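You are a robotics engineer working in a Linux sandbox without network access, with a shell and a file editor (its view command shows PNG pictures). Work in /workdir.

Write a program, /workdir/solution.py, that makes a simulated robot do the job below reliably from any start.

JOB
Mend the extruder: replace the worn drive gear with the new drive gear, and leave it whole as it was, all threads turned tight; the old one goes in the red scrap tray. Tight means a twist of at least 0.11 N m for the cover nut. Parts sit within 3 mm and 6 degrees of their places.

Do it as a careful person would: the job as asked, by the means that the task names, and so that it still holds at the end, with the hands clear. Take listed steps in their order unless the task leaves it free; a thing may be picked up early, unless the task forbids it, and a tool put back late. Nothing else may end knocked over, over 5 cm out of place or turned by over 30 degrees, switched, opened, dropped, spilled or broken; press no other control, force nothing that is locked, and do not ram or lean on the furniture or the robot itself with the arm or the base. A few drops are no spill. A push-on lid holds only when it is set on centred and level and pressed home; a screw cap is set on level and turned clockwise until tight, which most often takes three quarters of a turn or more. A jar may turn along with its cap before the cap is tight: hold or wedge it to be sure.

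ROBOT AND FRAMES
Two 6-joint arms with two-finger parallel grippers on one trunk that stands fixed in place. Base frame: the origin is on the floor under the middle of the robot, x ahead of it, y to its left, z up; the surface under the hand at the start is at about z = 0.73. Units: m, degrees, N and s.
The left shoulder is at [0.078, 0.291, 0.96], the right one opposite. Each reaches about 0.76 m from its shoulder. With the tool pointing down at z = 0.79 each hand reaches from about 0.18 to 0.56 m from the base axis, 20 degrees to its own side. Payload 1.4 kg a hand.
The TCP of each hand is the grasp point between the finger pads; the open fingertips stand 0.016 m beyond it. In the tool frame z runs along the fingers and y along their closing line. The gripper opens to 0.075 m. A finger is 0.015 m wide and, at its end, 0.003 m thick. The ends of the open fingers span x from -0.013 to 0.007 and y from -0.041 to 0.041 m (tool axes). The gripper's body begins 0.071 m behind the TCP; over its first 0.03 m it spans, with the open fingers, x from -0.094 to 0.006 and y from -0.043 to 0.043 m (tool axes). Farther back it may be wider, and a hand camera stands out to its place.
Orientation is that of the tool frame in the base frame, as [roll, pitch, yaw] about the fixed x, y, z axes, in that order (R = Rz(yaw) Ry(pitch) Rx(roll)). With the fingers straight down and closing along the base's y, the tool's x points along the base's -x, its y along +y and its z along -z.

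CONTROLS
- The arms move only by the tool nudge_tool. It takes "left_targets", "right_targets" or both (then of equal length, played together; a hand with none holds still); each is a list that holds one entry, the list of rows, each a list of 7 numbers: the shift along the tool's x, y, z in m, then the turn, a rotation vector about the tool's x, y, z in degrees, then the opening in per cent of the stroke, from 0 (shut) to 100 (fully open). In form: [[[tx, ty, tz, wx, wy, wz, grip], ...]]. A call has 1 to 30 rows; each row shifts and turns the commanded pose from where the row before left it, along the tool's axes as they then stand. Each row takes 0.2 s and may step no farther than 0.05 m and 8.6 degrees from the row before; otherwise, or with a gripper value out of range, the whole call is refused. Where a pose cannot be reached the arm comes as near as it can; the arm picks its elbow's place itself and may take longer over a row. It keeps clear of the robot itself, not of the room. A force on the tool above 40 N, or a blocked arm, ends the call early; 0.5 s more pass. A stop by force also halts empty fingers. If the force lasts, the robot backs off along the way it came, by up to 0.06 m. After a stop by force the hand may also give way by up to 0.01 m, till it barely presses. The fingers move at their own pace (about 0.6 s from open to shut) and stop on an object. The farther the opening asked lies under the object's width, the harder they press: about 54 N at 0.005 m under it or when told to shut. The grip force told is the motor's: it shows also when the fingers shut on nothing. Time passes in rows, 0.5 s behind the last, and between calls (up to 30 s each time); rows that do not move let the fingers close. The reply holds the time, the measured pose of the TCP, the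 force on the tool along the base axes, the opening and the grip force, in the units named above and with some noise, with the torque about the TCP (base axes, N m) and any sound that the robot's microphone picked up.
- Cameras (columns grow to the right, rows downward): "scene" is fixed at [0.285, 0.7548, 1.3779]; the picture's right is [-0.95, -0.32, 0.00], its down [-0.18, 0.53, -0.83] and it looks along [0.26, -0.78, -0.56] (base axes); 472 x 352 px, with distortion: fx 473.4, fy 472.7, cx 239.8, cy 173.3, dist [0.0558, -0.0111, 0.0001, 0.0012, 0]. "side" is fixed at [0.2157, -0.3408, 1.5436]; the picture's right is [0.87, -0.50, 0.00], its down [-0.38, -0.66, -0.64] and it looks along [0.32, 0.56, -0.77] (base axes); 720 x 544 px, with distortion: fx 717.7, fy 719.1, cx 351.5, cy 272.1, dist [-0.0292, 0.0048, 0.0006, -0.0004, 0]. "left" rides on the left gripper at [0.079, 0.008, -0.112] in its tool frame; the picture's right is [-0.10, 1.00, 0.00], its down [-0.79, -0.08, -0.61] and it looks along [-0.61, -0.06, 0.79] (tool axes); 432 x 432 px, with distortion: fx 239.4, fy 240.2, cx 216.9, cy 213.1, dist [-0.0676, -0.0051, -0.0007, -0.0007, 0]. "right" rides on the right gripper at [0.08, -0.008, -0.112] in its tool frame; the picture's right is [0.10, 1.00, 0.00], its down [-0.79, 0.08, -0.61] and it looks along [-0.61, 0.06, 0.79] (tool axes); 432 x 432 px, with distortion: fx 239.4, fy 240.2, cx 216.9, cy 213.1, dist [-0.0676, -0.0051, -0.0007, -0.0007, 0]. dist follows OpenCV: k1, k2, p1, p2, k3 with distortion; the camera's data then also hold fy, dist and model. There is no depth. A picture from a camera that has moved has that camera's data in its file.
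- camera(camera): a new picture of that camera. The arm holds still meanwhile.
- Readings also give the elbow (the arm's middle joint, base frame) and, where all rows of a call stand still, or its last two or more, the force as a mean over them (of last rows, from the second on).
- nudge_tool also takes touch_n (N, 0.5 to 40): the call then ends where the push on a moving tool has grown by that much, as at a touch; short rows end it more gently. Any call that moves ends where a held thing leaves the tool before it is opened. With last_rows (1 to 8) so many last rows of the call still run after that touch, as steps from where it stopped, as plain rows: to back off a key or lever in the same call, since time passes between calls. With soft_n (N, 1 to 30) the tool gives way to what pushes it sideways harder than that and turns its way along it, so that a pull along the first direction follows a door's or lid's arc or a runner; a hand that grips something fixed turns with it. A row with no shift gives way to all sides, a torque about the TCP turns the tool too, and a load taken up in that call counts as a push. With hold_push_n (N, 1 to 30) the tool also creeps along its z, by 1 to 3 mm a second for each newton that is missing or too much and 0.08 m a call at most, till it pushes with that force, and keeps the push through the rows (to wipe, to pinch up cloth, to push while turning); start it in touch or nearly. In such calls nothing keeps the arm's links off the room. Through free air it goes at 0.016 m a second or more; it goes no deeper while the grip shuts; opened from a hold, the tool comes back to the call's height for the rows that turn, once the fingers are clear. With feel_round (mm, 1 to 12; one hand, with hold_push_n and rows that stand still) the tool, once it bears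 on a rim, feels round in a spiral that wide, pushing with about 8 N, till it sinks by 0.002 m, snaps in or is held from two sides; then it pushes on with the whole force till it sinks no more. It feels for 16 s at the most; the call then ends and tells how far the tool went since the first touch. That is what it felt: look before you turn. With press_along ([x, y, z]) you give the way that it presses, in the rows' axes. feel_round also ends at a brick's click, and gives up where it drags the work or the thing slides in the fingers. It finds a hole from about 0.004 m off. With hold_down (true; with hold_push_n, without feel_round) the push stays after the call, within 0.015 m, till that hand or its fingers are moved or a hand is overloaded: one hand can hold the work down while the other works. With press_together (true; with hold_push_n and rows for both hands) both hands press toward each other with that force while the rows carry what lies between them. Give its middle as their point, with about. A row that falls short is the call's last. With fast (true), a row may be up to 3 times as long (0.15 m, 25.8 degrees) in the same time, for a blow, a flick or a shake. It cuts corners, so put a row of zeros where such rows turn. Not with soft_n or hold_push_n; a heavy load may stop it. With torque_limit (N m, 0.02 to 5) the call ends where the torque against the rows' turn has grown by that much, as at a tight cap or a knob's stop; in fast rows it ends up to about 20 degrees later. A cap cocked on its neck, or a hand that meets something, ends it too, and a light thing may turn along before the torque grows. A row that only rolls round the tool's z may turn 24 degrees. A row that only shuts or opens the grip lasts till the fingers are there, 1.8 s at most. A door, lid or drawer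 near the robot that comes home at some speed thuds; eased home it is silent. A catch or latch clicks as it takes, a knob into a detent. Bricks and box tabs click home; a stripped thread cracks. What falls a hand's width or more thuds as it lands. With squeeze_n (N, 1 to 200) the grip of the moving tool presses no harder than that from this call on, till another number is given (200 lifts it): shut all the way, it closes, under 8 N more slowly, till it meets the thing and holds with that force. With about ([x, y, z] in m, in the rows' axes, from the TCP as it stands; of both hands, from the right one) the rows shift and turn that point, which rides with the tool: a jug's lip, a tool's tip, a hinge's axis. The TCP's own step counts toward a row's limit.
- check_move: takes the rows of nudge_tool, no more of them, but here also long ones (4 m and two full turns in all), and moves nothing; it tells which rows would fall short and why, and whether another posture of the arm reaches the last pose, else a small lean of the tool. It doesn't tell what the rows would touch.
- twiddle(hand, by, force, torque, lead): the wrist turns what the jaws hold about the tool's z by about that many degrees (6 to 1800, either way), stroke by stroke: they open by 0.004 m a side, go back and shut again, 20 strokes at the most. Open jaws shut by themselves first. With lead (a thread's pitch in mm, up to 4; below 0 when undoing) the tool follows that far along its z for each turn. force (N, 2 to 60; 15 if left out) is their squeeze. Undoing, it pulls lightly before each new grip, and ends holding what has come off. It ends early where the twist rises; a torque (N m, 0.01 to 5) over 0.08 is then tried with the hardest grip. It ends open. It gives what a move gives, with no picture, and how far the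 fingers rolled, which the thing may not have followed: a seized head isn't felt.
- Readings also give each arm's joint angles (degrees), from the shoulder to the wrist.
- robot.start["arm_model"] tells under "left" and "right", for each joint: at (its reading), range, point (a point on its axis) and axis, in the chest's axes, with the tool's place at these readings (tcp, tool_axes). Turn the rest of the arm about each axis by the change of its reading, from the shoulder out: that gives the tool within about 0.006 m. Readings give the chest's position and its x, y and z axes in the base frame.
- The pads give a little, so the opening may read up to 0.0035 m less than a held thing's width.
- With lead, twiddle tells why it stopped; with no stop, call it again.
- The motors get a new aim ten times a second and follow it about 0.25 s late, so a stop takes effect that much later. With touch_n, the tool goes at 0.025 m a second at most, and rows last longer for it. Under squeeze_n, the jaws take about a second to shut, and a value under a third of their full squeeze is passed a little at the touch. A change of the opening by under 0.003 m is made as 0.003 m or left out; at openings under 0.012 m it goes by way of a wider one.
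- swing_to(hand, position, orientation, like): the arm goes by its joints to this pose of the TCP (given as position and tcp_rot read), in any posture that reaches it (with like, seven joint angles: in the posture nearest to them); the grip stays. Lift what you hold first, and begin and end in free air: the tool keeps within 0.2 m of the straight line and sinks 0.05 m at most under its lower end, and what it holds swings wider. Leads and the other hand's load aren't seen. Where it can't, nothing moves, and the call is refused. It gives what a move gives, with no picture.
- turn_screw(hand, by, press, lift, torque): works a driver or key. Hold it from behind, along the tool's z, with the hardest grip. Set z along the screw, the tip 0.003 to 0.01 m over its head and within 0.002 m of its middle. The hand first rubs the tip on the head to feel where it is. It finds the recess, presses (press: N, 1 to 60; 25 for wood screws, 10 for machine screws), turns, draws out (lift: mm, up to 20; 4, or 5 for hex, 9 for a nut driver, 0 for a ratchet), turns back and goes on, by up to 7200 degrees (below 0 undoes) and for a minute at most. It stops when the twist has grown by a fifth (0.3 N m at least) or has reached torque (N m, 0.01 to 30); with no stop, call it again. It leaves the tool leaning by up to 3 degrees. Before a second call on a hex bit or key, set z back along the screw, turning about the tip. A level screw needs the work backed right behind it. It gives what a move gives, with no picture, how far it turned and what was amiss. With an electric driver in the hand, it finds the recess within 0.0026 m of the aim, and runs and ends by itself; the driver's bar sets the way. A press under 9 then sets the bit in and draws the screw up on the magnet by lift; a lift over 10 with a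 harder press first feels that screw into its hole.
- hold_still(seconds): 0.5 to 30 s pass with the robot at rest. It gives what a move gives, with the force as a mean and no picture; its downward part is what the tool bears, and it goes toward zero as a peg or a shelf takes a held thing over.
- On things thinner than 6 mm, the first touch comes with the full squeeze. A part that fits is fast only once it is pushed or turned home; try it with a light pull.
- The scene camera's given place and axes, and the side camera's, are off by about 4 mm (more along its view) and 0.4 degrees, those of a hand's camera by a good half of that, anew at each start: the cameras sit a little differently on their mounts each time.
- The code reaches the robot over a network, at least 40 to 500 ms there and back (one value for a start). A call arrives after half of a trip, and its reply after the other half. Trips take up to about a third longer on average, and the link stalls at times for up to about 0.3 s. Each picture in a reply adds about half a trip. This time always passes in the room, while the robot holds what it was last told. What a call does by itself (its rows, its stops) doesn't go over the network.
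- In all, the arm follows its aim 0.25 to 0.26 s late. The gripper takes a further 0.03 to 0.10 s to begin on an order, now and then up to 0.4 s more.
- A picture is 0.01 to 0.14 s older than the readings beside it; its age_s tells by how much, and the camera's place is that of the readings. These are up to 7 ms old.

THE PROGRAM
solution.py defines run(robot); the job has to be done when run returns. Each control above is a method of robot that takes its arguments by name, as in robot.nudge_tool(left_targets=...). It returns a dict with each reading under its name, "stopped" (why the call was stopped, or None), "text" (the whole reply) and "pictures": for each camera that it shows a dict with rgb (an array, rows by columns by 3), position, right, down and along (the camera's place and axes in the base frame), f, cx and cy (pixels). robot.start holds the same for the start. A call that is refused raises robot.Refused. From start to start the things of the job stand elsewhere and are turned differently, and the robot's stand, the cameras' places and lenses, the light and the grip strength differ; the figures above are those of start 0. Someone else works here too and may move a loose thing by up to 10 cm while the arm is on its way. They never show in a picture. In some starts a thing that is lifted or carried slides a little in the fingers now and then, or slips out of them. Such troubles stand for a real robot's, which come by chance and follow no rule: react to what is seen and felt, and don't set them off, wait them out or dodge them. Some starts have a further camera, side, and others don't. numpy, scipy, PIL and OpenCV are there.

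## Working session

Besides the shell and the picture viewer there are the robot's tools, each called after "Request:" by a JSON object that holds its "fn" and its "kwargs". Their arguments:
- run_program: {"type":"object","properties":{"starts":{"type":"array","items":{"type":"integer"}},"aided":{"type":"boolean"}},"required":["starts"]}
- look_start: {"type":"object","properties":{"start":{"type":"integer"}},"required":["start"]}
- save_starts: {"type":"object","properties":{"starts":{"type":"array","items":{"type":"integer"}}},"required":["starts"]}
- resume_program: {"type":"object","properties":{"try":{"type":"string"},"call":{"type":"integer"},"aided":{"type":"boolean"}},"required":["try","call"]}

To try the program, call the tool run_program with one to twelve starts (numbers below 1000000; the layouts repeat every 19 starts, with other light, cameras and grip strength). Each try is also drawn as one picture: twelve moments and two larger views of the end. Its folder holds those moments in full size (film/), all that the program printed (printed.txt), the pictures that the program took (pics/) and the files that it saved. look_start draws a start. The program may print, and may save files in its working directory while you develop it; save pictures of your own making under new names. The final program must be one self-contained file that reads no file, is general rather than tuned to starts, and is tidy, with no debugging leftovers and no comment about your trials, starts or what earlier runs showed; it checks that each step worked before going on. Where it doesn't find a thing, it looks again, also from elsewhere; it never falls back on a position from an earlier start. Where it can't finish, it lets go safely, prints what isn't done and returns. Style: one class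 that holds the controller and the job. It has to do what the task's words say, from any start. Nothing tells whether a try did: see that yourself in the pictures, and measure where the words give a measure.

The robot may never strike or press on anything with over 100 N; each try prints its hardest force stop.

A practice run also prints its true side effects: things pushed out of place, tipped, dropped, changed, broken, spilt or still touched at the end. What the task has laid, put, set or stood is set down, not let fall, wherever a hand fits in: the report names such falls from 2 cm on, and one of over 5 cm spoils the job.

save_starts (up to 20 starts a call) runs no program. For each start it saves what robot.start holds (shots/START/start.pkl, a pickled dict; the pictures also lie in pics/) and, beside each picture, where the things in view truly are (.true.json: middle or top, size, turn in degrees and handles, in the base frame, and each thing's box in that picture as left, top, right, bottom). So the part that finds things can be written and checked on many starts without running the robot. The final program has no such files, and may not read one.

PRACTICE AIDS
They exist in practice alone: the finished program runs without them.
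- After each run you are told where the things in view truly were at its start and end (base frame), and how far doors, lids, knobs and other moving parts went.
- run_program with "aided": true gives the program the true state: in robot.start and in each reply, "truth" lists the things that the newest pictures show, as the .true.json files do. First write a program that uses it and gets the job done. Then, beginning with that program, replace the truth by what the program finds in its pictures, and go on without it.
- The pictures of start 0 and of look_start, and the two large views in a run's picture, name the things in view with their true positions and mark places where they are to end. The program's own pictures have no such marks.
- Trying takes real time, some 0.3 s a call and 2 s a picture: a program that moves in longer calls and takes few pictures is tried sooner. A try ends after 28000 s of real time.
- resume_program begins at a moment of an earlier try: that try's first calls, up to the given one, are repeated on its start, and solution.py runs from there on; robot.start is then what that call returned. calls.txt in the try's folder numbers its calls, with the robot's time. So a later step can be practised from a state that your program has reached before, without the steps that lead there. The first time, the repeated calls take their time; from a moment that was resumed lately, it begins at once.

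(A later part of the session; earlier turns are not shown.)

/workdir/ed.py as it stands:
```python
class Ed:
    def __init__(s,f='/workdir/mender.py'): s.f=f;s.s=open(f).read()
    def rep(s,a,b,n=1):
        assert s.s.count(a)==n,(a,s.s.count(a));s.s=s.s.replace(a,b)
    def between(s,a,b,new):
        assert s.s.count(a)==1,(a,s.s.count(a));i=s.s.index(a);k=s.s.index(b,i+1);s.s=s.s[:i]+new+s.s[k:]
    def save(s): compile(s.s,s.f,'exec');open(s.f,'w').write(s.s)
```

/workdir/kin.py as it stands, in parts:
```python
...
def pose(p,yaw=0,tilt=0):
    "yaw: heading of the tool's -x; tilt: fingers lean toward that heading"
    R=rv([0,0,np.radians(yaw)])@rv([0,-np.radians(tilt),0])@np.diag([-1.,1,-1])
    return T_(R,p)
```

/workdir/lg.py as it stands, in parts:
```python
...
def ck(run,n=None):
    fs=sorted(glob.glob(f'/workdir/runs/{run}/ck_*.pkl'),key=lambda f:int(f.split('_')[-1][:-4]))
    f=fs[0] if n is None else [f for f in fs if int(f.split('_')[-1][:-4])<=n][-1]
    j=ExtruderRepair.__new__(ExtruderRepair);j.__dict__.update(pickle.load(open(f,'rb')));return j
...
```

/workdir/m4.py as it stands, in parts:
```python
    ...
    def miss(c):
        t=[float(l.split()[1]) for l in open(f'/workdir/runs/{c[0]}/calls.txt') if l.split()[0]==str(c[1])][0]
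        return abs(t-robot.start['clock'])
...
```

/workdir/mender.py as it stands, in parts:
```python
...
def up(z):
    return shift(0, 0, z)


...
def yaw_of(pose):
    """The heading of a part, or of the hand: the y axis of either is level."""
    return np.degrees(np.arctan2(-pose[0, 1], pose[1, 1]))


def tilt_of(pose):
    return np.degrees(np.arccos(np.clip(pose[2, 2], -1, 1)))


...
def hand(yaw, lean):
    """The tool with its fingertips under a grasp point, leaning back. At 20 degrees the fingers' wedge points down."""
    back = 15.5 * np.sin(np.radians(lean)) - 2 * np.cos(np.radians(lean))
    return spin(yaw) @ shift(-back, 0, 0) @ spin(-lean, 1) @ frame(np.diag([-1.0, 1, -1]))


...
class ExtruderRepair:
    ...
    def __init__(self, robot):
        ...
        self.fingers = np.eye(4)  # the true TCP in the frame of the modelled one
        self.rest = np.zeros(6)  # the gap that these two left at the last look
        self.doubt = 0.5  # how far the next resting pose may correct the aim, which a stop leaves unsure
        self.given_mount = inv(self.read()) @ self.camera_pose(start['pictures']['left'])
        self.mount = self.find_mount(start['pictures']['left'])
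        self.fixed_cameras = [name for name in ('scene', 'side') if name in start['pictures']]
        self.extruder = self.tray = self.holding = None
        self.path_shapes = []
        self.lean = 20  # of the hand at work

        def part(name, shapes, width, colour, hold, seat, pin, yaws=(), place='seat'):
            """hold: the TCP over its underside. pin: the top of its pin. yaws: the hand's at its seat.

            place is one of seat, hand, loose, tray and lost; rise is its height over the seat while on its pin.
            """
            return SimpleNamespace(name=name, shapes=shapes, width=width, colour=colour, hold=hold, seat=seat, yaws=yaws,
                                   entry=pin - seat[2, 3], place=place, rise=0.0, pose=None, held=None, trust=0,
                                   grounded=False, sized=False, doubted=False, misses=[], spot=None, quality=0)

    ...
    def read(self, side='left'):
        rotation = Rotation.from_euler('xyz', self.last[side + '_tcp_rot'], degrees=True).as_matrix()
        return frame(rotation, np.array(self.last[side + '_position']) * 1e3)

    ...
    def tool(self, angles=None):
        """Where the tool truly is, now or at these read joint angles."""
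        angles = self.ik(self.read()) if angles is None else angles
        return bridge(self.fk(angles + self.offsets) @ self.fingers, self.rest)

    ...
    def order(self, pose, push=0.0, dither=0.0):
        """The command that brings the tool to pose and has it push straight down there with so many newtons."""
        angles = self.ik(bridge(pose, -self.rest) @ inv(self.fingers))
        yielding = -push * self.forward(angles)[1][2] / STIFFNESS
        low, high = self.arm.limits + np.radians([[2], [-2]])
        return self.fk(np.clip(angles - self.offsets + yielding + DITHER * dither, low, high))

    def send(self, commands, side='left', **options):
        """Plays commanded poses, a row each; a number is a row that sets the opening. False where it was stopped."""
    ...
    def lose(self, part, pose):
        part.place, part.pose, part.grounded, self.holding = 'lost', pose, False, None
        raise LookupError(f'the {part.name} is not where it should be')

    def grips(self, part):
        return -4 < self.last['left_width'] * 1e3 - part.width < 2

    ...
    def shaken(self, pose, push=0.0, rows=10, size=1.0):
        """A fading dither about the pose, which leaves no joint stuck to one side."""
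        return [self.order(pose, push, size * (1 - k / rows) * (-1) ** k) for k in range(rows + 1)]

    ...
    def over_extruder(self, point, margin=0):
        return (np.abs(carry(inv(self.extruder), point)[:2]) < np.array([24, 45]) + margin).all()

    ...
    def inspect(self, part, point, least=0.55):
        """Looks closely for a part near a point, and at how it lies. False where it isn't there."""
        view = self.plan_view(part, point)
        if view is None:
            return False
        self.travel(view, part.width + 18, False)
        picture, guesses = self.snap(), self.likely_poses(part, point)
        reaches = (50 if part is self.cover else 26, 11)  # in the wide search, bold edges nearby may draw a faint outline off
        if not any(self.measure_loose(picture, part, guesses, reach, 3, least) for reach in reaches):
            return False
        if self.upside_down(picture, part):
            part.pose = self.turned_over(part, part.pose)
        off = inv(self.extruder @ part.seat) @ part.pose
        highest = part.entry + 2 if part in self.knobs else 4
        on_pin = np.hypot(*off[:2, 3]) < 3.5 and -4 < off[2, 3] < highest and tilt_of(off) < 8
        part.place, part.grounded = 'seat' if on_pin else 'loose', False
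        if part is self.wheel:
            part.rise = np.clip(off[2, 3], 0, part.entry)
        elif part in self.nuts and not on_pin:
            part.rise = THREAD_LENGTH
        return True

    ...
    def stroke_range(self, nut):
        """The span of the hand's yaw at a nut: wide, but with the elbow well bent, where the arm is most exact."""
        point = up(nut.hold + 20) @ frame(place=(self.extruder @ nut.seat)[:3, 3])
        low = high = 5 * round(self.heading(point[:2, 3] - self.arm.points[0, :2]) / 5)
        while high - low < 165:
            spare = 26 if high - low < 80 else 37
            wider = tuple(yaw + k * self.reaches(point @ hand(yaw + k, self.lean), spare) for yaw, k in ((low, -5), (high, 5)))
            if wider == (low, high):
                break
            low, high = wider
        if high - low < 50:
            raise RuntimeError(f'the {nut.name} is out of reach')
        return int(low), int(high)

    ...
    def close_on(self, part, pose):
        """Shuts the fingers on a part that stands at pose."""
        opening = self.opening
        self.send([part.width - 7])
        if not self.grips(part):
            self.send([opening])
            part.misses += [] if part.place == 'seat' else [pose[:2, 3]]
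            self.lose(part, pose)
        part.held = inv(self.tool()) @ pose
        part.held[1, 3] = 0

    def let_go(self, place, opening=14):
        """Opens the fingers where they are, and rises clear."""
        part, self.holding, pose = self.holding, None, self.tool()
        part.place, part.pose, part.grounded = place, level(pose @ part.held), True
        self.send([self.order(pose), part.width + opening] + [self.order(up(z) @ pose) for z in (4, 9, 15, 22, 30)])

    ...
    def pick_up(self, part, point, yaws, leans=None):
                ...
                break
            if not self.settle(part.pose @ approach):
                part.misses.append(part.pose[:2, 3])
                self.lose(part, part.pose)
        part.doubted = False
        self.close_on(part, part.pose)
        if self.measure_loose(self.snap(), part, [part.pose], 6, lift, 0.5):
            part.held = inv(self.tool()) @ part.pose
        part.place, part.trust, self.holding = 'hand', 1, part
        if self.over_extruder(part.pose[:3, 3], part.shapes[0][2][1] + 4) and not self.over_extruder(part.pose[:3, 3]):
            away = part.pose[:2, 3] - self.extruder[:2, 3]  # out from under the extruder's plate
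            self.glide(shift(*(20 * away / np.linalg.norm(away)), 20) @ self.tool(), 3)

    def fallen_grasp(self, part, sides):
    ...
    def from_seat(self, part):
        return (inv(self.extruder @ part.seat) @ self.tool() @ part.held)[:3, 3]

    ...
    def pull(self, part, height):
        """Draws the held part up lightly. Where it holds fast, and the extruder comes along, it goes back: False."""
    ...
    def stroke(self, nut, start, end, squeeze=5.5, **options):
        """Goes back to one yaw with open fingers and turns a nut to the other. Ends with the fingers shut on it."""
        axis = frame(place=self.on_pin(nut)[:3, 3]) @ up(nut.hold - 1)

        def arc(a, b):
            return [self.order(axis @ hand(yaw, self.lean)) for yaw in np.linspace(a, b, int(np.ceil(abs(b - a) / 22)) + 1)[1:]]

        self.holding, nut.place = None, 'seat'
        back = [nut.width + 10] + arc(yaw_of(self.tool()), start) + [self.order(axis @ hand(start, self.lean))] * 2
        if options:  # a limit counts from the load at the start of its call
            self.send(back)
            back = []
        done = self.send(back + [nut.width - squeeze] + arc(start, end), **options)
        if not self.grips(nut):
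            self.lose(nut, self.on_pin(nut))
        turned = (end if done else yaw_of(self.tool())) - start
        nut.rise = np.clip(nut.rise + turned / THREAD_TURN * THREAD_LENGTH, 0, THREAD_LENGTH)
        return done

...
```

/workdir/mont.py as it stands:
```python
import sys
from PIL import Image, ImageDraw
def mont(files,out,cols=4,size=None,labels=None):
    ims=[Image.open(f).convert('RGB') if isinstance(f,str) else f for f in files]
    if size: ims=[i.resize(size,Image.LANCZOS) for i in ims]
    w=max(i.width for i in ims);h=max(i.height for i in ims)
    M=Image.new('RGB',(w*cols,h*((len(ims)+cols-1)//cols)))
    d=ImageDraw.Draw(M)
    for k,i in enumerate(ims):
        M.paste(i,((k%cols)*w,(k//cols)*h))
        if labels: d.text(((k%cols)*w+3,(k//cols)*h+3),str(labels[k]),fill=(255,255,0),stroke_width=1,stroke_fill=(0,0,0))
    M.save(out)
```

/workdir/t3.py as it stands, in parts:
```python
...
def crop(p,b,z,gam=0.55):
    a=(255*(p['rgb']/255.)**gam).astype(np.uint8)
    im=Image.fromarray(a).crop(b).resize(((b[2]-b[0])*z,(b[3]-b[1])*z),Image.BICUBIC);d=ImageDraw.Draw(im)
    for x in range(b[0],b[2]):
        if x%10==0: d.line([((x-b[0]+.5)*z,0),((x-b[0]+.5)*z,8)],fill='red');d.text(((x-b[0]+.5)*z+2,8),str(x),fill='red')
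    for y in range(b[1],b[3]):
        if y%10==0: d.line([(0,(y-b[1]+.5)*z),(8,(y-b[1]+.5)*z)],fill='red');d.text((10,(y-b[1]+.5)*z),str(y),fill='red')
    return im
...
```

View /workdir/pics/v.png

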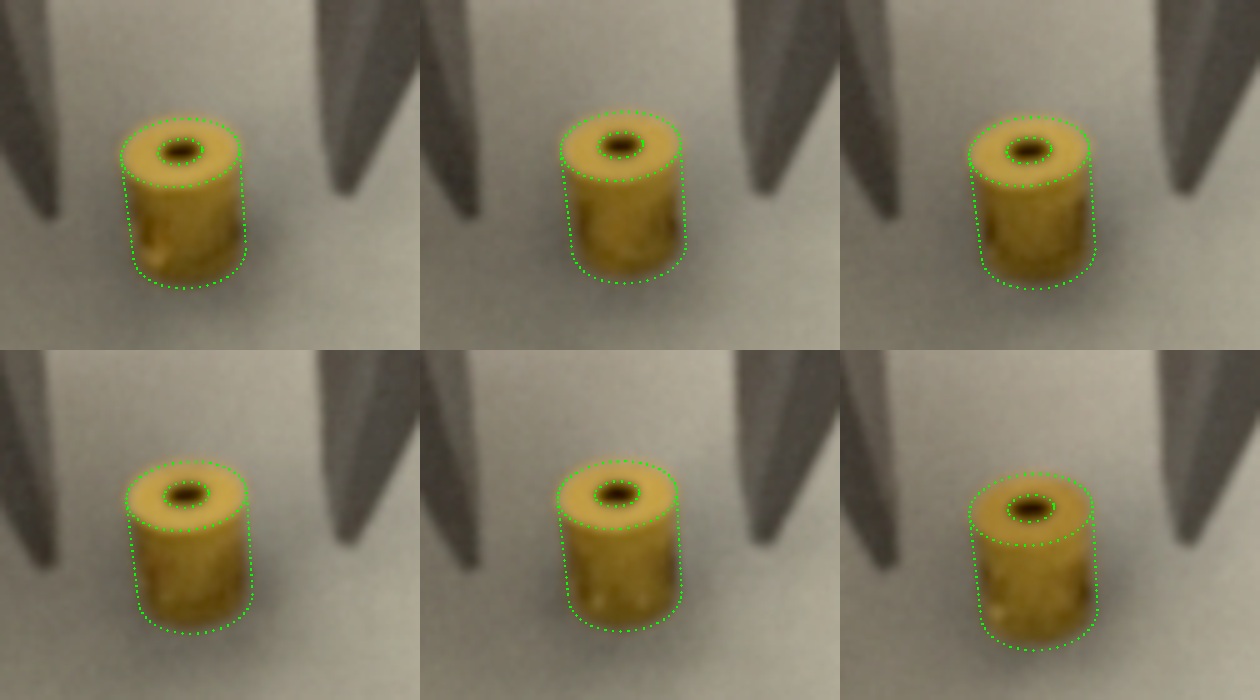

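```bash
cd /workdir; python3 - <<'EOF'
from ed import Ed
e=Ed()
e.rep("        self.lean = 20  # of the hand at work\n","        self.lean = 20  # of the hand at work\n        self.slips = 0  # how often the fingers came off a nut while turning it\n")
e.rep("grounded=False, sized=False, doubted=False, misses=[], spot=None, quality=0)",
      "grounded=False, sized=False, doubted=False, misses=[], spot=None, quality=0,\n                                   lowest_hold=max(hold - 4.6, 17.5))")
e.rep('''    def grips(self, part):
''','''    def miss(self, part, pose):
        """The fingers have shut on nothing. They may have been too high, so from now on they take the part lower."""
        part.hold = max(part.hold - 2.3, part.lowest_hold)
        self.lose(part, pose)

    def grips(self, part):
''')
e.rep('''            part.misses += [] if part.place == 'seat' else [pose[:2, 3]]
            self.lose(part, pose)
''','''            part.misses += [] if part.place == 'seat' else [pose[:2, 3]]
            self.miss(part, pose)
''')
e.rep('''        back = [nut.width + 10] + arc(yaw_of(self.tool()), start) + [self.order(axis @ hand(start, self.lean))] * 2
''','''        ready = axis @ hand(start, self.lean)
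        back = [nut.width + 10] + arc(yaw_of(self.tool()), start)
        back += self.shaken(ready, 0, 6, 0.7) if self.slips else [self.order(ready)] * 2
''')
e.rep('''        if not self.grips(nut):
            self.lose(nut, self.on_pin(nut))
        turned''','''        if not self.grips(nut):
            self.slips += 1
            self.send([nut.width + 10])
            self.miss(nut, self.on_pin(nut))
        turned''')
e.rep('''        """The span of the hand's yaw at a nut: wide, but with the elbow well bent, where the arm is most exact."""
''','''        """The span of the hand's yaw at a nut: with the elbow well bent, where the arm is most exact, and less after slips."""
''')
e.rep("        while high - low < 165:\n","        while high - low < max(165 - 45 * self.slips, 85):\n")
e.rep('''        highest = part.entry + 2 if part in self.knobs else 4
        on_pin = np.hypot(*off[:2, 3]) < 3.5 and -4 < off[2, 3] < highest and tilt_of(off) < 8
''','''        play, highest = (7, part.entry + 5) if part in self.knobs else (3.5, 4)
        on_pin = np.hypot(*off[:2, 3]) < play and -play - 0.5 < off[2, 3] < highest and tilt_of(off) < 8
''')
e.rep('''        part.place, part.trust, self.holding = 'hand', 1, part
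        if self.over_extruder(part.pose[:3, 3], part.shapes''','''        part.place, part.trust, self.holding = 'hand', 1, part
        if part in self.nuts and np.hypot(*self.from_seat(part)[:2]) < 14 and not self.pull(part, 7):
            self.let_go('seat', 10)
            raise LookupError(f'the {part.name} is still on its thread')
        if self.over_extruder(part.pose[:3, 3], part.shapes''')
e.save()
EOF
cat > a10.py <<'EOF'
from lg import *
for run in ('056_start109','051_start97','051_start102','051_start94'):
    j=ck(run,999)
    for s in range(4):
        j.slips=s;print(run,s,[j.stroke_range(n) for n in j.nuts],end=' ')
    print()
j=ck('056_start109',999);j.slips=1
for p in j.parts: p.lowest_hold=max(p.hold-4.6,17.5)
class R:
    def nudge_tool(s,**k):
        rows=np.array(k['left_targets'][0]);print(len(rows),np.linalg.norm(rows[:,:3],axis=1).max(),np.linalg.norm(rows[:,3:6],axis=1).max(),k.get('fast'));return dict(j.last,left_width=0.0175)
j.robot=R();j.extruder=j.extruder
nut=j.nuts[0];pose=j.on_pin(nut)@up(19)@hand(-22,j.lean);j.aim['left']=j.order(pose);j.tool=lambda *a:pose
try: j.stroke(nut,*j.stroke_range(nut)[::-1])
except LookupError as e: print(e,nut.hold,j.slips)
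EOF
export OMP_NUM_THREADS=1; python3 a10.py; awk 'length>140' mender.py | wc -l; grep -n "miss\b\|def miss\|miss = " mender.py
```

```text
056_start109 0 [(-105, 60), (-85, 25)] 056_start109 1 [(-80, 40), (-85, 25)] 056_start109 2 [(-65, 25), (-75, 15)] 056_start109 3 [(-65, 25), (-75, 15)] 
051_start97 0 [(-95, 75), (-105, 65)] 051_start97 1 [(-70, 50), (-80, 40)] 051_start97 2 [(-55, 35), (-65, 25)] 051_start97 3 [(-55, 35), (-65, 25)] 
051_start102 0 [(-100, 70), (-105, 55)] 051_start102 1 [(-75, 45), (-85, 35)] 051_start102 2 [(-60, 30), (-70, 20)] 051_start102 3 [(-60, 30), (-70, 20)] 
051_start94 0 [(-105, 65), (-80, 20)] 051_start94 1 [(-80, 40), (-80, 20)] 051_start94 2 [(-65, 25), (-75, 15)] 051_start94 3 [(-65, 25), (-75, 15)] 
18 0.005752390807307862 20.806590302113413 True
1 0.0 0.0 None
the cover nut 1 is not where it should be 17.7 2
0
270:    def miss(self, part, pose):
293:        miss = np.clip(gap(self.read(), self.aim['left']), -15 * self.doubt, 15 * self.doubt)
294:        self.aim['left'] = bridge(self.aim['left'], self.doubt * miss)
515:            def misses(x):
519:                miss = misses(state)
520:                jacobian = np.array([misses(state + d) - miss for d in np.eye(6) * 1e-5]).T * 1e5
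521:                robust = weight / (1 + (miss / scale) ** 2) ** 2 / scale ** 2
523:                                                jacobian.T @ (robust * miss) + stiffness * state)
1063:            self.miss(part, pose)
1281:            self.miss(nut, self.on_pin(nut))
1335:    def learn_from_miss(self, part, place):
1402:        def misses(x):
1497:        self.learn_from_miss(part, place)
```

```bash
cd /workdir && diff mender.py mender_v055.py | head -150; wc -l mender.py
```

```text
165d164
<         self.slips = 0  # how often the fingers came off a nut while turning it
174,175c173
<                                    grounded=False, sized=False, doubted=False, misses=[], spot=None, quality=0,
<                                    lowest_hold=max(hold - 4.6, 17.5))
---
>                                    grounded=False, sized=False, doubted=False, misses=[], spot=None, quality=0)
270,274d267
<     def miss(self, part, pose):
<         """The fingers have shut on nothing. They may have been too high, so from now on they take the part lower."""
<         part.hold = max(part.hold - 2.3, part.lowest_hold)
<         self.lose(part, pose)
< 
929,930c922,923
<         play, highest = (7, part.entry + 5) if part in self.knobs else (3.5, 4)
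<         on_pin = np.hypot(*off[:2, 3]) < play and -play - 0.5 < off[2, 3] < highest and tilt_of(off) < 8
---
>         highest = part.entry + 2 if part in self.knobs else 4
>         on_pin = np.hypot(*off[:2, 3]) < 3.5 and -4 < off[2, 3] < highest and tilt_of(off) < 8
992c985
<         """The span of the hand's yaw at a nut: with the elbow well bent, where the arm is most exact, and less after slips."""
---
>         """The span of the hand's yaw at a nut: wide, but with the elbow well bent, where the arm is most exact."""
995c988
<         while high - low < max(165 - 45 * self.slips, 85):
---
>         while high - low < 165:
1063c1056
<             self.miss(part, pose)
---
>             self.lose(part, pose)
1142,1144d1134
<         if part in self.nuts and np.hypot(*self.from_seat(part)[:2]) < 14 and not self.pull(part, 7):
<             self.let_go('seat', 10)
<             raise LookupError(f'the {part.name} is still on its thread')
1271,1273c1261
<         ready = axis @ hand(start, self.lean)
<         back = [nut.width + 10] + arc(yaw_of(self.tool()), start)
<         back += self.shaken(ready, 0, 6, 0.7) if self.slips else [self.order(ready)] * 2
---
>         back = [nut.width + 10] + arc(yaw_of(self.tool()), start) + [self.order(axis @ hand(start, self.lean))] * 2
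1279,1281c1267
<             self.slips += 1
<             self.send([nut.width + 10])
<             self.miss(nut, self.on_pin(nut))
---
>             self.lose(nut, self.on_pin(nut))
1560 mender.py
```

```bash
cd /workdir && cp mender.py solution.py && cp mender.py mender_v057.py && python3 -c "import ast;ast.parse(open('solution.py').read());print('ok')"
```

```text
ok
```

Request:
{"fn": "run_program", "kwargs": {"starts": [109,115,116,117,118,119,120,121,122,123,124,125]}}

```text
start 109: the program ran to its end; ended at 772 s after 298 calls; force stops 0; side effects: none; picture: runs/057_start109/film.png
truly, at the start (base frame, m): new drive gear middle [0.52, 0.204, 0.747], turned 34.0 degrees; extruder cover middle [0.525, 0.08, 0.804], turned -90.0 degrees; cover nut middle [0.525, 0.115, 0.815], turned -90.0 degrees; cover nut middle [0.525, 0.045, 0.815], turned -90.0 degrees; feed wheel middle [0.525, 0.08, 0.819], turned -90.0 degrees; red scrap tray top [0.551, -0.104, 0.743], turned -32.0 degrees; extruder body middle [0.525, 0.08, 0.78], turned -90.0 degrees; printer repair board middle [0.535, 0.08, 0.741], turned -90.0 degrees; scrap tray middle [0.551, -0.104, 0.75], turned -32.0 degrees
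truly, at the end (base frame, m): extruder cover middle [0.525, 0.081, 0.804], turned -90.0 degrees; cover nut middle [0.526, 0.115, 0.815], turned -115.0 degrees; cover nut middle [0.524, 0.045, 0.815], turned -130.0 degrees; feed wheel middle [0.525, 0.08, 0.819], turned -91.0 degrees; worn drive gear middle [0.546, -0.095, 0.751], turned -28.0 degrees; red scrap tray top [0.551, -0.104, 0.743], turned -32.0 degrees; extruder body middle [0.525, 0.08, 0.78], turned -91.0 degrees; printer repair board middle [0.535, 0.08, 0.741], turned -90.0 degrees; scrap tray middle [0.551, -0.104, 0.75], turned -32.0 degrees; extruder leaflet middle [0.785, 0.059, 0.863], turned -94.0 degrees; yellow bench cloth middle [0.606, -0.383, 0.749], its own corners [[0.542, -0.316, 0.739], [0.591, -0.387, 0.73], [0.579, -0.429, 0.742], [0.66, -0.312, 0.731]], 25% lying open
The extruder is mended.

start 115: the program ran to its end; ended at 752 s after 286 calls; force stops 0; side effects: none; picture: runs/057_start115/film.png
truly, at the start (base frame, m): new drive gear middle [0.443, -0.023, 0.747], turned 61.0 degrees; extruder cover middle [0.525, 0.18, 0.804], turned -90.0 degrees; cover nut middle [0.525, 0.215, 0.815], turned -90.0 degrees; cover nut middle [0.525, 0.145, 0.815], turned -90.0 degrees; feed wheel middle [0.525, 0.18, 0.819], turned -90.0 degrees; red scrap tray top [0.548, 0.059, 0.743], turned 156.0 degrees; extruder body middle [0.525, 0.18, 0.78], turned -90.0 degrees; printer repair board middle [0.535, 0.18, 0.741], turned -90.0 degrees; scrap tray middle [0.548, 0.059, 0.75], turned 156.0 degrees
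truly, at the end (base frame, m): new drive gear middle [0.525, 0.18, 0.791], turned 10.0 degrees; extruder cover middle [0.525, 0.181, 0.804], turned -91.0 degrees; cover nut middle [0.526, 0.215, 0.815], turned -124.0 degrees; cover nut middle [0.524, 0.145, 0.815], turned -121.0 degrees; feed wheel middle [0.525, 0.18, 0.819], turned -91.0 degrees; worn drive gear middle [0.544, 0.068, 0.751], turned -19.0 degrees; red scrap tray top [0.548, 0.059, 0.743], turned 156.0 degrees; extruder body middle [0.525, 0.18, 0.78], turned -91.0 degrees; printer repair board middle [0.535, 0.18, 0.741], turned -90.0 degrees; scrap tray middle [0.548, 0.059, 0.75], turned 156.0 degrees; extruder leaflet middle [0.785, 0.111, 0.863], turned -86.0 degrees; yellow bench cloth middle [0.606, -0.283, 0.749], its own corners [[0.542, -0.216, 0.739], [0.591, -0.287, 0.73], [0.579, -0.329, 0.742], [0.66, -0.212, 0.731]], 25% lying open
The extruder is mended.

start 116: the program ran to its end; ended at 794 s after 303 calls; force stops 0; side effects: none; picture: runs/057_start116/film.png
truly, at the start (base frame, m): new drive gear middle [0.468, 0.091, 0.747], turned -175.0 degrees; extruder cover middle [0.525, 0.18, 0.804], turned -90.0 degrees; cover nut middle [0.525, 0.215, 0.815], turned -90.0 degrees; cover nut middle [0.525, 0.145, 0.815], turned -90.0 degrees; feed wheel middle [0.525, 0.18, 0.819], turned -90.0 degrees; red scrap tray top [0.546, 0.044, 0.743], turned -175.0 degrees; extruder body middle [0.525, 0.18, 0.78], turned -90.0 degrees; printer repair board middle [0.535, 0.18, 0.741], turned -90.0 degrees; scrap tray middle [0.546, 0.044, 0.75], turned -175.0 degrees
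truly, at the end (base frame, m): new drive gear middle [0.525, 0.18, 0.791], turned 119.0 degrees; extruder cover middle [0.525, 0.181, 0.804], turned -90.0 degrees; cover nut middle [0.526, 0.215, 0.815], turned -123.0 degrees; cover nut middle [0.524, 0.145, 0.815], turned -120.0 degrees; feed wheel middle [0.525, 0.18, 0.819], turned -57.0 degrees; worn drive gear middle [0.538, 0.049, 0.751], turned 10.0 degrees; red scrap tray top [0.546, 0.044, 0.743], turned -175.0 degrees; extruder body middle [0.525, 0.18, 0.78], turned -91.0 degrees; printer repair board middle [0.535, 0.18, 0.741], turned -90.0 degrees; scrap tray middle [0.546, 0.044, 0.75], turned -175.0 degrees; extruder leaflet middle [0.805, 0.18, 0.863], turned -80.0 degrees; yellow bench cloth middle [0.606, -0.283, 0.749], its own corners [[0.542, -0.216, 0.739], [0.591, -0.287, 0.73], [0.579, -0.329, 0.742], [0.66, -0.212, 0.731]], 25% lying open
Trying again: the feed wheel is not where it should be.
The extruder is mended.

start 117: the program ran to its end; ended at 855 s after 298 calls; force stops 0; side effects: none; picture: runs/057_start117/film.png
truly, at the start (base frame, m): new drive gear middle [0.462, 0.046, 0.747], turned 175.0 degrees; extruder cover middle [0.525, 0.08, 0.804], turned -90.0 degrees; cover nut middle [0.525, 0.115, 0.815], turned -90.0 degrees; cover nut middle [0.525, 0.045, 0.815], turned -90.0 degrees; feed wheel middle [0.525, 0.08, 0.819], turned -90.0 degrees; red scrap tray top [0.559, -0.099, 0.743], turned 21.0 degrees; extruder body middle [0.525, 0.08, 0.78], turned -90.0 degrees; printer repair board middle [0.535, 0.08, 0.741], turned -90.0 degrees; scrap tray middle [0.559, -0.099, 0.75], turned 21.0 degrees; pink screen cloth middle [0.605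, 0.513, 0.751], its own corners [[0.566, 0.601, 0.732], [0.589, 0.51, 0.731], [0.641, 0.447, 0.731], [0.622, 0.545, 0.78]], 20% lying open
truly, at the end (base frame, m): new drive gear middle [0.525, 0.08, 0.791], turned 72.0 degrees; extruder cover middle [0.525, 0.081, 0.804], turned -90.0 degrees; cover nut middle [0.526, 0.115, 0.815], turned -176.0 degrees; cover nut middle [0.524, 0.045, 0.815], turned -124.0 degrees; feed wheel middle [0.525, 0.08, 0.819], turned -93.0 degrees; red scrap tray top [0.559, -0.099, 0.743], turned 21.0 degrees; extruder body middle [0.525, 0.08, 0.78], turned -91.0 degrees; printer repair board middle [0.535, 0.08, 0.741], turned -90.0 degrees; scrap tray middle [0.559, -0.099, 0.75], turned 21.0 degrees; extruder leaflet middle [0.783, 0.101, 0.863], turned -92.0 degrees; yellow bench cloth middle [0.606, -0.383, 0.749], its own corners [[0.542, -0.316, 0.739], [0.591, -0.387, 0.73], [0.579, -0.429, 0.742], [0.66, -0.312, 0.731]], 25% lying open
The extruder is mended.

start 118: the program ran to its end; ended at 908 s after 339 calls; force stops 0; side effects: none; picture: runs/057_start118/film.png
truly, at the start (base frame, m): new drive gear middle [0.396, 0.028, 0.737], turned -93.0 degrees; extruder cover middle [0.525, 0.08, 0.804], turned -90.0 degrees; cover nut middle [0.525, 0.115, 0.815], turned -90.0 degrees; cover nut middle [0.525, 0.045, 0.815], turned -90.0 degrees; feed wheel middle [0.525, 0.08, 0.819], turned -90.0 degrees; red scrap tray top [0.595, -0.041, 0.743], turned -101.0 degrees; extruder body middle [0.525, 0.08, 0.78], turned -90.0 degrees; printer repair board middle [0.535, 0.08, 0.741], turned -90.0 degrees; scrap tray middle [0.595, -0.041, 0.75], turned -101.0 degrees
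truly, at the end (base frame, m): new drive gear middle [0.525, 0.08, 0.791], turned 150.0 degrees; extruder cover middle [0.525, 0.081, 0.804], turned -90.0 degrees; cover nut middle [0.526, 0.115, 0.815], turned -99.0 degrees; cover nut middle [0.524, 0.045, 0.815], turned -130.0 degrees; feed wheel middle [0.525, 0.08, 0.819], turned -92.0 degrees; worn drive gear middle [0.605, -0.027, 0.751], turned -20.0 degrees; red scrap tray top [0.595, -0.041, 0.743], turned -101.0 degrees; extruder body middle [0.525, 0.08, 0.78], turned -91.0 degrees; printer repair board middle [0.535, 0.08, 0.741], turned -90.0 degrees; scrap tray middle [0.595, -0.041, 0.75], turned -101.0 degrees; extruder leaflet middle [0.78, 0.08, 0.863], turned -90.0 degrees; yellow bench cloth middle [0.606, -0.383, 0.749], its own corners [[0.542, -0.316, 0.739], [0.591, -0.387, 0.73], [0.579, -0.429, 0.742], [0.66, -0.312, 0.731]], 25% lying open
Trying again: the cover nut 1 is not where it should be.
The extruder is mended.

start 119: the program ran to its end; ended at 793 s after 313 calls; force stops 0; side effects: none; picture: runs/057_start119/film.png
truly, at the start (base frame, m): new drive gear middle [0.425, 0.019, 0.747], turned -55.0 degrees; extruder cover middle [0.525, 0.18, 0.804], turned -90.0 degrees; cover nut middle [0.525, 0.215, 0.815], turned -90.0 degrees; cover nut middle [0.525, 0.145, 0.815], turned -90.0 degrees; feed wheel middle [0.525, 0.18, 0.819], turned -90.0 degrees; red scrap tray top [0.575, -0.02, 0.743], turned -90.0 degrees; extruder body middle [0.525, 0.18, 0.78], turned -90.0 degrees; printer repair board middle [0.535, 0.18, 0.741], turned -90.0 degrees; scrap tray middle [0.575, -0.02, 0.75], turned -90.0 degrees
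truly, at the end (base frame, m): new drive gear middle [0.525, 0.18, 0.791], turned -108.0 degrees; extruder cover middle [0.525, 0.181, 0.804], turned -90.0 degrees; cover nut middle [0.526, 0.215, 0.815], turned -121.0 degrees; cover nut middle [0.524, 0.145, 0.815], turned -119.0 degrees; feed wheel middle [0.525, 0.18, 0.819], turned -93.0 degrees; worn drive gear middle [0.582, -0.003, 0.751], turned 1.0 degrees; red scrap tray top [0.575, -0.02, 0.743], turned -90.0 degrees; extruder body middle [0.525, 0.18, 0.78], turned -91.0 degrees; printer repair board middle [0.535, 0.18, 0.741], turned -90.0 degrees; scrap tray middle [0.575, -0.02, 0.75], turned -90.0 degrees; extruder leaflet middle [0.811, 0.222, 0.863], turned -92.0 degrees; yellow bench cloth middle [0.606, -0.283, 0.749], its own corners [[0.542, -0.216, 0.739], [0.591, -0.287, 0.73], [0.579, -0.329, 0.742], [0.66, -0.212, 0.731]], 25% lying open
The extruder is mended.

start 120: the program ran to its end; ended at 904 s after 330 calls; force stops 0; side effects: none; picture: runs/057_start120/film.png
truly, at the start (base frame, m): new drive gear middle [0.395, 0.014, 0.737], turned 88.0 degrees; extruder cover middle [0.525, 0.08, 0.804], turned -90.0 degrees; cover nut middle [0.525, 0.115, 0.815], turned -90.0 degrees; cover nut middle [0.525, 0.045, 0.815], turned -90.0 degrees; feed wheel middle [0.525, 0.08, 0.819], turned -90.0 degrees; red scrap tray top [0.575, -0.12, 0.743], turned -90.0 degrees; extruder body middle [0.525, 0.08, 0.78], turned -90.0 degrees; printer repair board middle [0.535, 0.08, 0.741], turned -90.0 degrees; scrap tray middle [0.575, -0.12, 0.75], turned -90.0 degrees
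truly, at the end (base frame, m): new drive gear middle [0.525, 0.08, 0.791], turned 165.0 degrees; extruder cover middle [0.525, 0.079, 0.804], turned -90.0 degrees; cover nut middle [0.526, 0.115, 0.815], turned -117.0 degrees; cover nut middle [0.524, 0.045, 0.815], turned -123.0 degrees; feed wheel middle [0.525, 0.08, 0.819], turned -92.0 degrees; red scrap tray top [0.575, -0.12, 0.743], turned -90.0 degrees; extruder body middle [0.525, 0.08, 0.78], turned -91.0 degrees; printer repair board middle [0.535, 0.08, 0.741], turned -90.0 degrees; scrap tray middle [0.575, -0.12, 0.75], turned -90.0 degrees; extruder leaflet middle [0.842, 0.042, 0.863], turned -83.0 degrees; yellow bench cloth middle [0.606, -0.383, 0.749], its own corners [[0.542, -0.316, 0.739], [0.591, -0.387, 0.73], [0.579, -0.429, 0.742], [0.66, -0.312, 0.731]], 25% lying open
Trying again: the cover nut 1 is not where it should be.
The extruder is mended.

start 121: the program ran to its end; ended at 743 s after 289 calls; force stops 0; side effects: none; picture: runs/057_start121/film.png
truly, at the start (base frame, m): new drive gear middle [0.455, 0.189, 0.747], turned -66.0 degrees; extruder cover middle [0.525, 0.13, 0.804], turned -90.0 degrees; cover nut middle [0.525, 0.165, 0.815], turned -90.0 degrees; cover nut middle [0.525, 0.095, 0.815], turned -90.0 degrees; feed wheel middle [0.525, 0.13, 0.819], turned -90.0 degrees; red scrap tray top [0.572, 0.005, 0.743], turned -117.0 degrees; extruder body middle [0.525, 0.13, 0.78], turned -90.0 degrees; printer repair board middle [0.535, 0.13, 0.741], turned -90.0 degrees; scrap tray middle [0.572, 0.005, 0.75], turned -117.0 degrees
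truly, at the end (base frame, m): extruder cover middle [0.526, 0.13, 0.804], turned -92.0 degrees; cover nut middle [0.526, 0.165, 0.815], turned -114.0 degrees; cover nut middle [0.524, 0.095, 0.815], turned -125.0 degrees; feed wheel middle [0.525, 0.13, 0.819], turned -92.0 degrees; worn drive gear middle [0.577, 0.019, 0.751], turned -21.0 degrees; red scrap tray top [0.572, 0.005, 0.743], turned -117.0 degrees; extruder body middle [0.525, 0.13, 0.78], turned -91.0 degrees; printer repair board middle [0.535, 0.13, 0.741], turned -90.0 degrees; scrap tray middle [0.572, 0.005, 0.75], turned -117.0 degrees; extruder leaflet middle [0.779, 0.236, 0.863], turned -93.0 degrees; yellow bench cloth middle [0.606, -0.333, 0.749], its own corners [[0.542, -0.266, 0.739], [0.591, -0.337, 0.73], [0.579, -0.379, 0.742], [0.66, -0.262, 0.731]], 25% lying open
The extruder is mended.

start 122: the program ran to its end; ended at 924 s after 357 calls; force stops 0; side effects: none; picture: runs/057_start122/film.png
truly, at the start (base frame, m): new drive gear middle [0.46, 0.022, 0.747], turned -28.0 degrees; extruder cover middle [0.525, 0.08, 0.804], turned -90.0 degrees; cover nut middle [0.525, 0.115, 0.815], turned -90.0 degrees; cover nut middle [0.525, 0.045, 0.815], turned -90.0 degrees; feed wheel middle [0.525, 0.08, 0.819], turned -90.0 degrees; worn drive gear middle [0.525, 0.08, 0.791], turned -90.0 degrees; red scrap tray top [0.573, -0.078, 0.743], turned -132.0 degrees; extruder body middle [0.525, 0.08, 0.78], turned -90.0 degrees; printer repair board middle [0.535, 0.08, 0.741], turned -90.0 degrees; scrap tray middle [0.573, -0.078, 0.75], turned -132.0 degrees; yellow bench cloth middle [0.606, -0.383, 0.749], its own corners [[0.542, -0.316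, 0.739], [0.591, -0.387, 0.73], [0.579, -0.429, 0.742], [0.66, -0.312, 0.731]], 25% lying open
truly, at the end (base frame, m): new drive gear middle [0.525, 0.08, 0.791], turned -86.0 degrees; extruder cover middle [0.525, 0.079, 0.804], turned -90.0 degrees; cover nut middle [0.526, 0.115, 0.815], turned -155.0 degrees; cover nut middle [0.524, 0.045, 0.815], turned -132.0 degrees; feed wheel middle [0.525, 0.08, 0.819], turned -91.0 degrees; worn drive gear middle [0.565, -0.088, 0.751], turned -45.0 degrees; red scrap tray top [0.573, -0.078, 0.743], turned -132.0 degrees; extruder body middle [0.525, 0.08, 0.78], turned -91.0 degrees; printer repair board middle [0.535, 0.08, 0.741], turned -90.0 degrees; scrap tray middle [0.573, -0.078, 0.75], turned -132.0 degrees; extruder leaflet middle [0.812, 0.053, 0.863], turned -91.0 degrees; yellow bench cloth middle [0.606, -0.383, 0.749], its own corners [[0.542, -0.316, 0.739], [0.591, -0.387, 0.73], [0.579, -0.429, 0.742], [0.66, -0.312, 0.731]], 25% lying open
Trying again: the cover nut 2 is not where it should be.
The extruder is mended.

start 123: the program ran to its end; ended at 762 s after 286 calls; force stops 0; side effects: none; picture: runs/057_start123/film.png
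truly, at the start (base frame, m): new drive gear middle [0.442, 0.116, 0.747], turned -62.0 degrees; extruder cover middle [0.525, 0.08, 0.804], turned -90.0 degrees; cover nut middle [0.525, 0.115, 0.815], turned -90.0 degrees; cover nut middle [0.525, 0.045, 0.815], turned -90.0 degrees; feed wheel middle [0.525, 0.08, 0.819], turned -90.0 degrees; red scrap tray top [0.566, -0.066, 0.743], turned -105.0 degrees; extruder body middle [0.525, 0.08, 0.78], turned -90.0 degrees; printer repair board middle [0.535, 0.08, 0.741], turned -90.0 degrees; scrap tray middle [0.566, -0.066, 0.75], turned -105.0 degrees
truly, at the end (base frame, m): new drive gear middle [0.524, 0.08, 0.791], turned -125.0 degrees; extruder cover middle [0.525, 0.08, 0.804], turned -91.0 degrees; cover nut middle [0.525, 0.115, 0.815], turned -120.0 degrees; cover nut middle [0.524, 0.045, 0.815], turned -119.0 degrees; feed wheel middle [0.525, 0.08, 0.819], turned -102.0 degrees; red scrap tray top [0.566, -0.066, 0.743], turned -105.0 degrees; extruder body middle [0.525, 0.08, 0.78], turned -91.0 degrees; printer repair board middle [0.535, 0.08, 0.741], turned -90.0 degrees; scrap tray middle [0.566, -0.066, 0.75], turned -105.0 degrees; extruder leaflet middle [0.784, 0.155, 0.863], turned -89.0 degrees; yellow bench cloth middle [0.606, -0.383, 0.749], its own corners [[0.542, -0.316, 0.739], [0.591, -0.387, 0.73], [0.579, -0.429, 0.742], [0.66, -0.312, 0.731]], 25% lying open
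Trying again: the feed wheel is not where it should be.
The extruder is mended.

start 124: the program ran to its end; ended at 864 s after 312 calls; force stops 0; side effects: none; picture: runs/057_start124/film.png
truly, at the start (base frame, m): new drive gear middle [0.442, 0.021, 0.747], turned 6.0 degrees; extruder cover middle [0.525, 0.13, 0.804], turned -90.0 degrees; cover nut middle [0.525, 0.165, 0.815], turned -90.0 degrees; cover nut middle [0.525, 0.095, 0.815], turned -90.0 degrees; feed wheel middle [0.525, 0.13, 0.819], turned -90.0 degrees; red scrap tray top [0.567, -0.039, 0.743], turned -170.0 degrees; extruder body middle [0.525, 0.13, 0.78], turned -90.0 degrees; printer repair board middle [0.535, 0.13, 0.741], turned -90.0 degrees; scrap tray middle [0.567, -0.039, 0.75], turned -170.0 degrees
truly, at the end (base frame, m): new drive gear middle [0.525, 0.13, 0.791], turned -50.0 degrees; extruder cover middle [0.525, 0.131, 0.804], turned -90.0 degrees; cover nut middle [0.526, 0.165, 0.815], turned -128.0 degrees; cover nut middle [0.524, 0.095, 0.815], turned -127.0 degrees; feed wheel middle [0.525, 0.13, 0.819], turned -92.0 degrees; worn drive gear middle [0.561, -0.036, 0.751], turned -34.0 degrees; red scrap tray top [0.567, -0.039, 0.743], turned -170.0 degrees; extruder body middle [0.525, 0.13, 0.78], turned -91.0 degrees; printer repair board middle [0.535, 0.13, 0.741], turned -90.0 degrees; scrap tray middle [0.567, -0.039, 0.75], turned -170.0 degrees; extruder leaflet middle [0.818, 0.153, 0.863], turned -77.0 degrees; yellow bench cloth middle [0.606, -0.333, 0.749], its own corners [[0.542, -0.266, 0.739], [0.591, -0.337, 0.73], [0.579, -0.379, 0.742], [0.66, -0.262, 0.731]], 25% lying open
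The extruder is mended.

start 125: the program ran to its end; ended at 1405 s after 564 calls; force stops 0; side effects: none; picture: runs/057_start125/film.png
truly, at the start (base frame, m): new drive gear middle [0.524, 0.016, 0.747], turned -32.0 degrees; extruder cover middle [0.525, 0.13, 0.804], turned -90.0 degrees; cover nut middle [0.525, 0.165, 0.815], turned -90.0 degrees; cover nut middle [0.525, 0.095, 0.815], turned -90.0 degrees; feed wheel middle [0.525, 0.13, 0.819], turned -90.0 degrees; red scrap tray top [0.575, -0.07, 0.743], turned -90.0 degrees; extruder body middle [0.525, 0.13, 0.78], turned -90.0 degrees; scrap tray middle [0.575, -0.07, 0.75], turned -90.0 degrees; printer repair board middle [0.535, 0.13, 0.741], turned -90.0 degrees; pink screen cloth middle [0.605, 0.563, 0.751], its own corners [[0.566, 0.651, 0.732], [0.589, 0.56, 0.731], [0.641, 0.497, 0.731], [0.622, 0.595, 0.78]], 20% lying open
truly, at the end (base frame, m): new drive gear middle [0.525, 0.13, 0.791], turned -93.0 degrees; extruder cover middle [0.525, 0.131, 0.804], turned -92.0 degrees; cover nut middle [0.526, 0.165, 0.815], turned -103.0 degrees; cover nut middle [0.524, 0.095, 0.815], turned -123.0 degrees; feed wheel middle [0.525, 0.13, 0.819], turned -91.0 degrees; worn drive gear middle [0.574, -0.055, 0.751], turned -34.0 degrees; red scrap tray top [0.575, -0.07, 0.743], turned -90.0 degrees; extruder body middle [0.525, 0.13, 0.78], turned -91.0 degrees; printer repair board middle [0.535, 0.13, 0.741], turned -90.0 degrees; scrap tray middle [0.575, -0.07, 0.75], turned -90.0 degrees; extruder leaflet middle [0.806, 0.126, 0.863], turned -91.0 degrees; yellow bench cloth middle [0.606, -0.333, 0.749], its own corners [[0.542, -0.266, 0.739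], [0.591, -0.337, 0.73], [0.579, -0.379, 0.742], [0.66, -0.262, 0.731]], 25% lying open
Trying again: the cover nut 2 is not where it should be.
Trying again: the cover nut 2 is not where it should be.
Trying again: the cover nut 2 is not where it should be.
The extruder is mended.
```

```bash
cd /workdir && cat a7.py && grep -n "wheel" solution.py | head -50
```

```text
import sys
from PIL import Image,ImageDraw
run=sys.argv[1];ns=sys.argv[2].split();c=6;ims=[]
for n in ns:
    im=Image.open(f'runs/{run}/pics/{int(n):03d}_left.png').convert('RGB').rotate(180).crop((108,130,324,346));ImageDraw.Draw(im).text((4,4),n,fill='yellow');ims.append(im)
m=Image.new('RGB',(216*c,216*((len(ims)+c-1)//c)))
for k,i in enumerate(ims): m.paste(i,(k%c*216,k//c*216))
m.save(sys.argv[3])
177:        self.wheel = part('feed wheel', WHEEL, 30, 'blue', 19.5, up(12), 21.5, (-55, 55, -125, 125))
182:        self.knobs = [*self.nuts, self.wheel]
184:        self.steps = ([('survey', None)] + [('take_off', p) for p in (self.wheel, *self.nuts, self.cover)]
185:                      + [('scrap', self.worn)] + [('put_on', p) for p in (self.gear, self.cover, *self.nuts, self.wheel)])
647:        """Guesses of the extruder's pose, best first: a blue wheel in the middle of an orange bar."""
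865:        """Whether a nut or the wheel is seen to lie the other way round than its pose says. Only its underside has a bore."""
932:        if part is self.wheel:
1311:        if part is self.wheel and not any(self.pull(part, height) for height in (16, 20, 24)):
1312:            raise RuntimeError('the feed wheel does not come off')
1349:        """Pushes the wheel straight down its shaft. False where it isn't fast afterwards."""
1435:        for part in (self.cover, *self.nuts, self.wheel):
1496:            return self.press_home(part) if part is self.wheel else self.slide_home(part, yaw)
1517:        if part.place != 'seat' or part is self.wheel or part.rise == THREAD_LENGTH:
```

```bash
cd /workdir && python3 a7.py 057 "109 117 120 121 123 116" pics/v.png; ls runs/057_start116 runs/057_start116/film | head -50
```

```text
runs/057_start116:
calls.txt
film
film.png
pics
printed.txt
solution.py

runs/057_start116/film:
00_0s.png
01_30s.png
02_65s.png
03_95s.png
04_131s.png
05_170s.png
06_244s.png
07_306s.png
08_392s.png
09_496s.png
10_652s.png
11_794s.pngTraceback (most recent call last):
  File "/workdir/a7.py", line 5, in <module>
    im=Image.open(f'runs/{run}/pics/{int(n):03d}_left.png').convert('RGB').rotate(180).crop((108,130,324,346));ImageDraw.Draw(im).text((4,4),n,fill='yellow');ims.append(im)
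       ~~~~~~~~~~^^^^^^^^^^^^^^^^^^^^^^^^^^^^^^^^^^^^^^^^^^
    fp = builtins.open(filename, "rb")
FileNotFoundError: [Errno 2] No such file or directory: 'runs/057/pics/109_left.png'
```

```bash
cd /workdir && python3 - <<'E'
from PIL import Image,ImageDraw
import glob
rows=[]
for s in (117,120,123,109,121,116):
    fs=sorted(glob.glob(f'runs/057_start{s}/film/*.png'))
    im=Image.open(fs[-1]).convert('RGB'); print(s,im.size, Image.open(f'runs/057_start{s}/film.png').size)
    F=Image.open(f'runs/057_start{s}/film.png').convert('RGB')
    rows.append((s,F))
w,h=rows[0][1].size
m=Image.new('RGB',(w,int(h*0.45)*3))
for k,(s,F) in enumerate(rows[:3]):
    c=F.crop((0,F.size[1]-int(h*0.45),F.size[0],F.size[1])); ImageDraw.Draw(c).text((4,4),str(s),fill='yellow'); m.paste(c,(0,k*int(h*0.45)))
m.save('pics/end_a.png')
for s in (117,120,123,109,121):
    fs=sorted(glob.glob(f'runs/057_start{s}/pics/*_left.png'))
    n=len(fs); print(s,n)
    pick=[fs[int(i*(n-1)/23)] for i in range(24)]
    m=Image.new('RGB',(216*8,216*3))
    for k,f in enumerate(pick):
        i=Image.open(f).convert('RGB').rotate(180).resize((216,216)); ImageDraw.Draw(i).text((4,4),f'{s} '+f[-12:-9],fill='yellow'); m.paste(i,(k%8*216,k//8*216))
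    m.save(f'pics/seq_{s}.png')
E
```

```text
117 (640, 400) (1280, 1000)
120 (640, 400) (1280, 1000)
123 (640, 400) (1280, 1000)
109 (640, 400) (1280, 1000)
121 (640, 400) (1280, 1000)
116 (640, 400) (1280, 1000)
117 86
120 97
123 84
109 88
121 91
```

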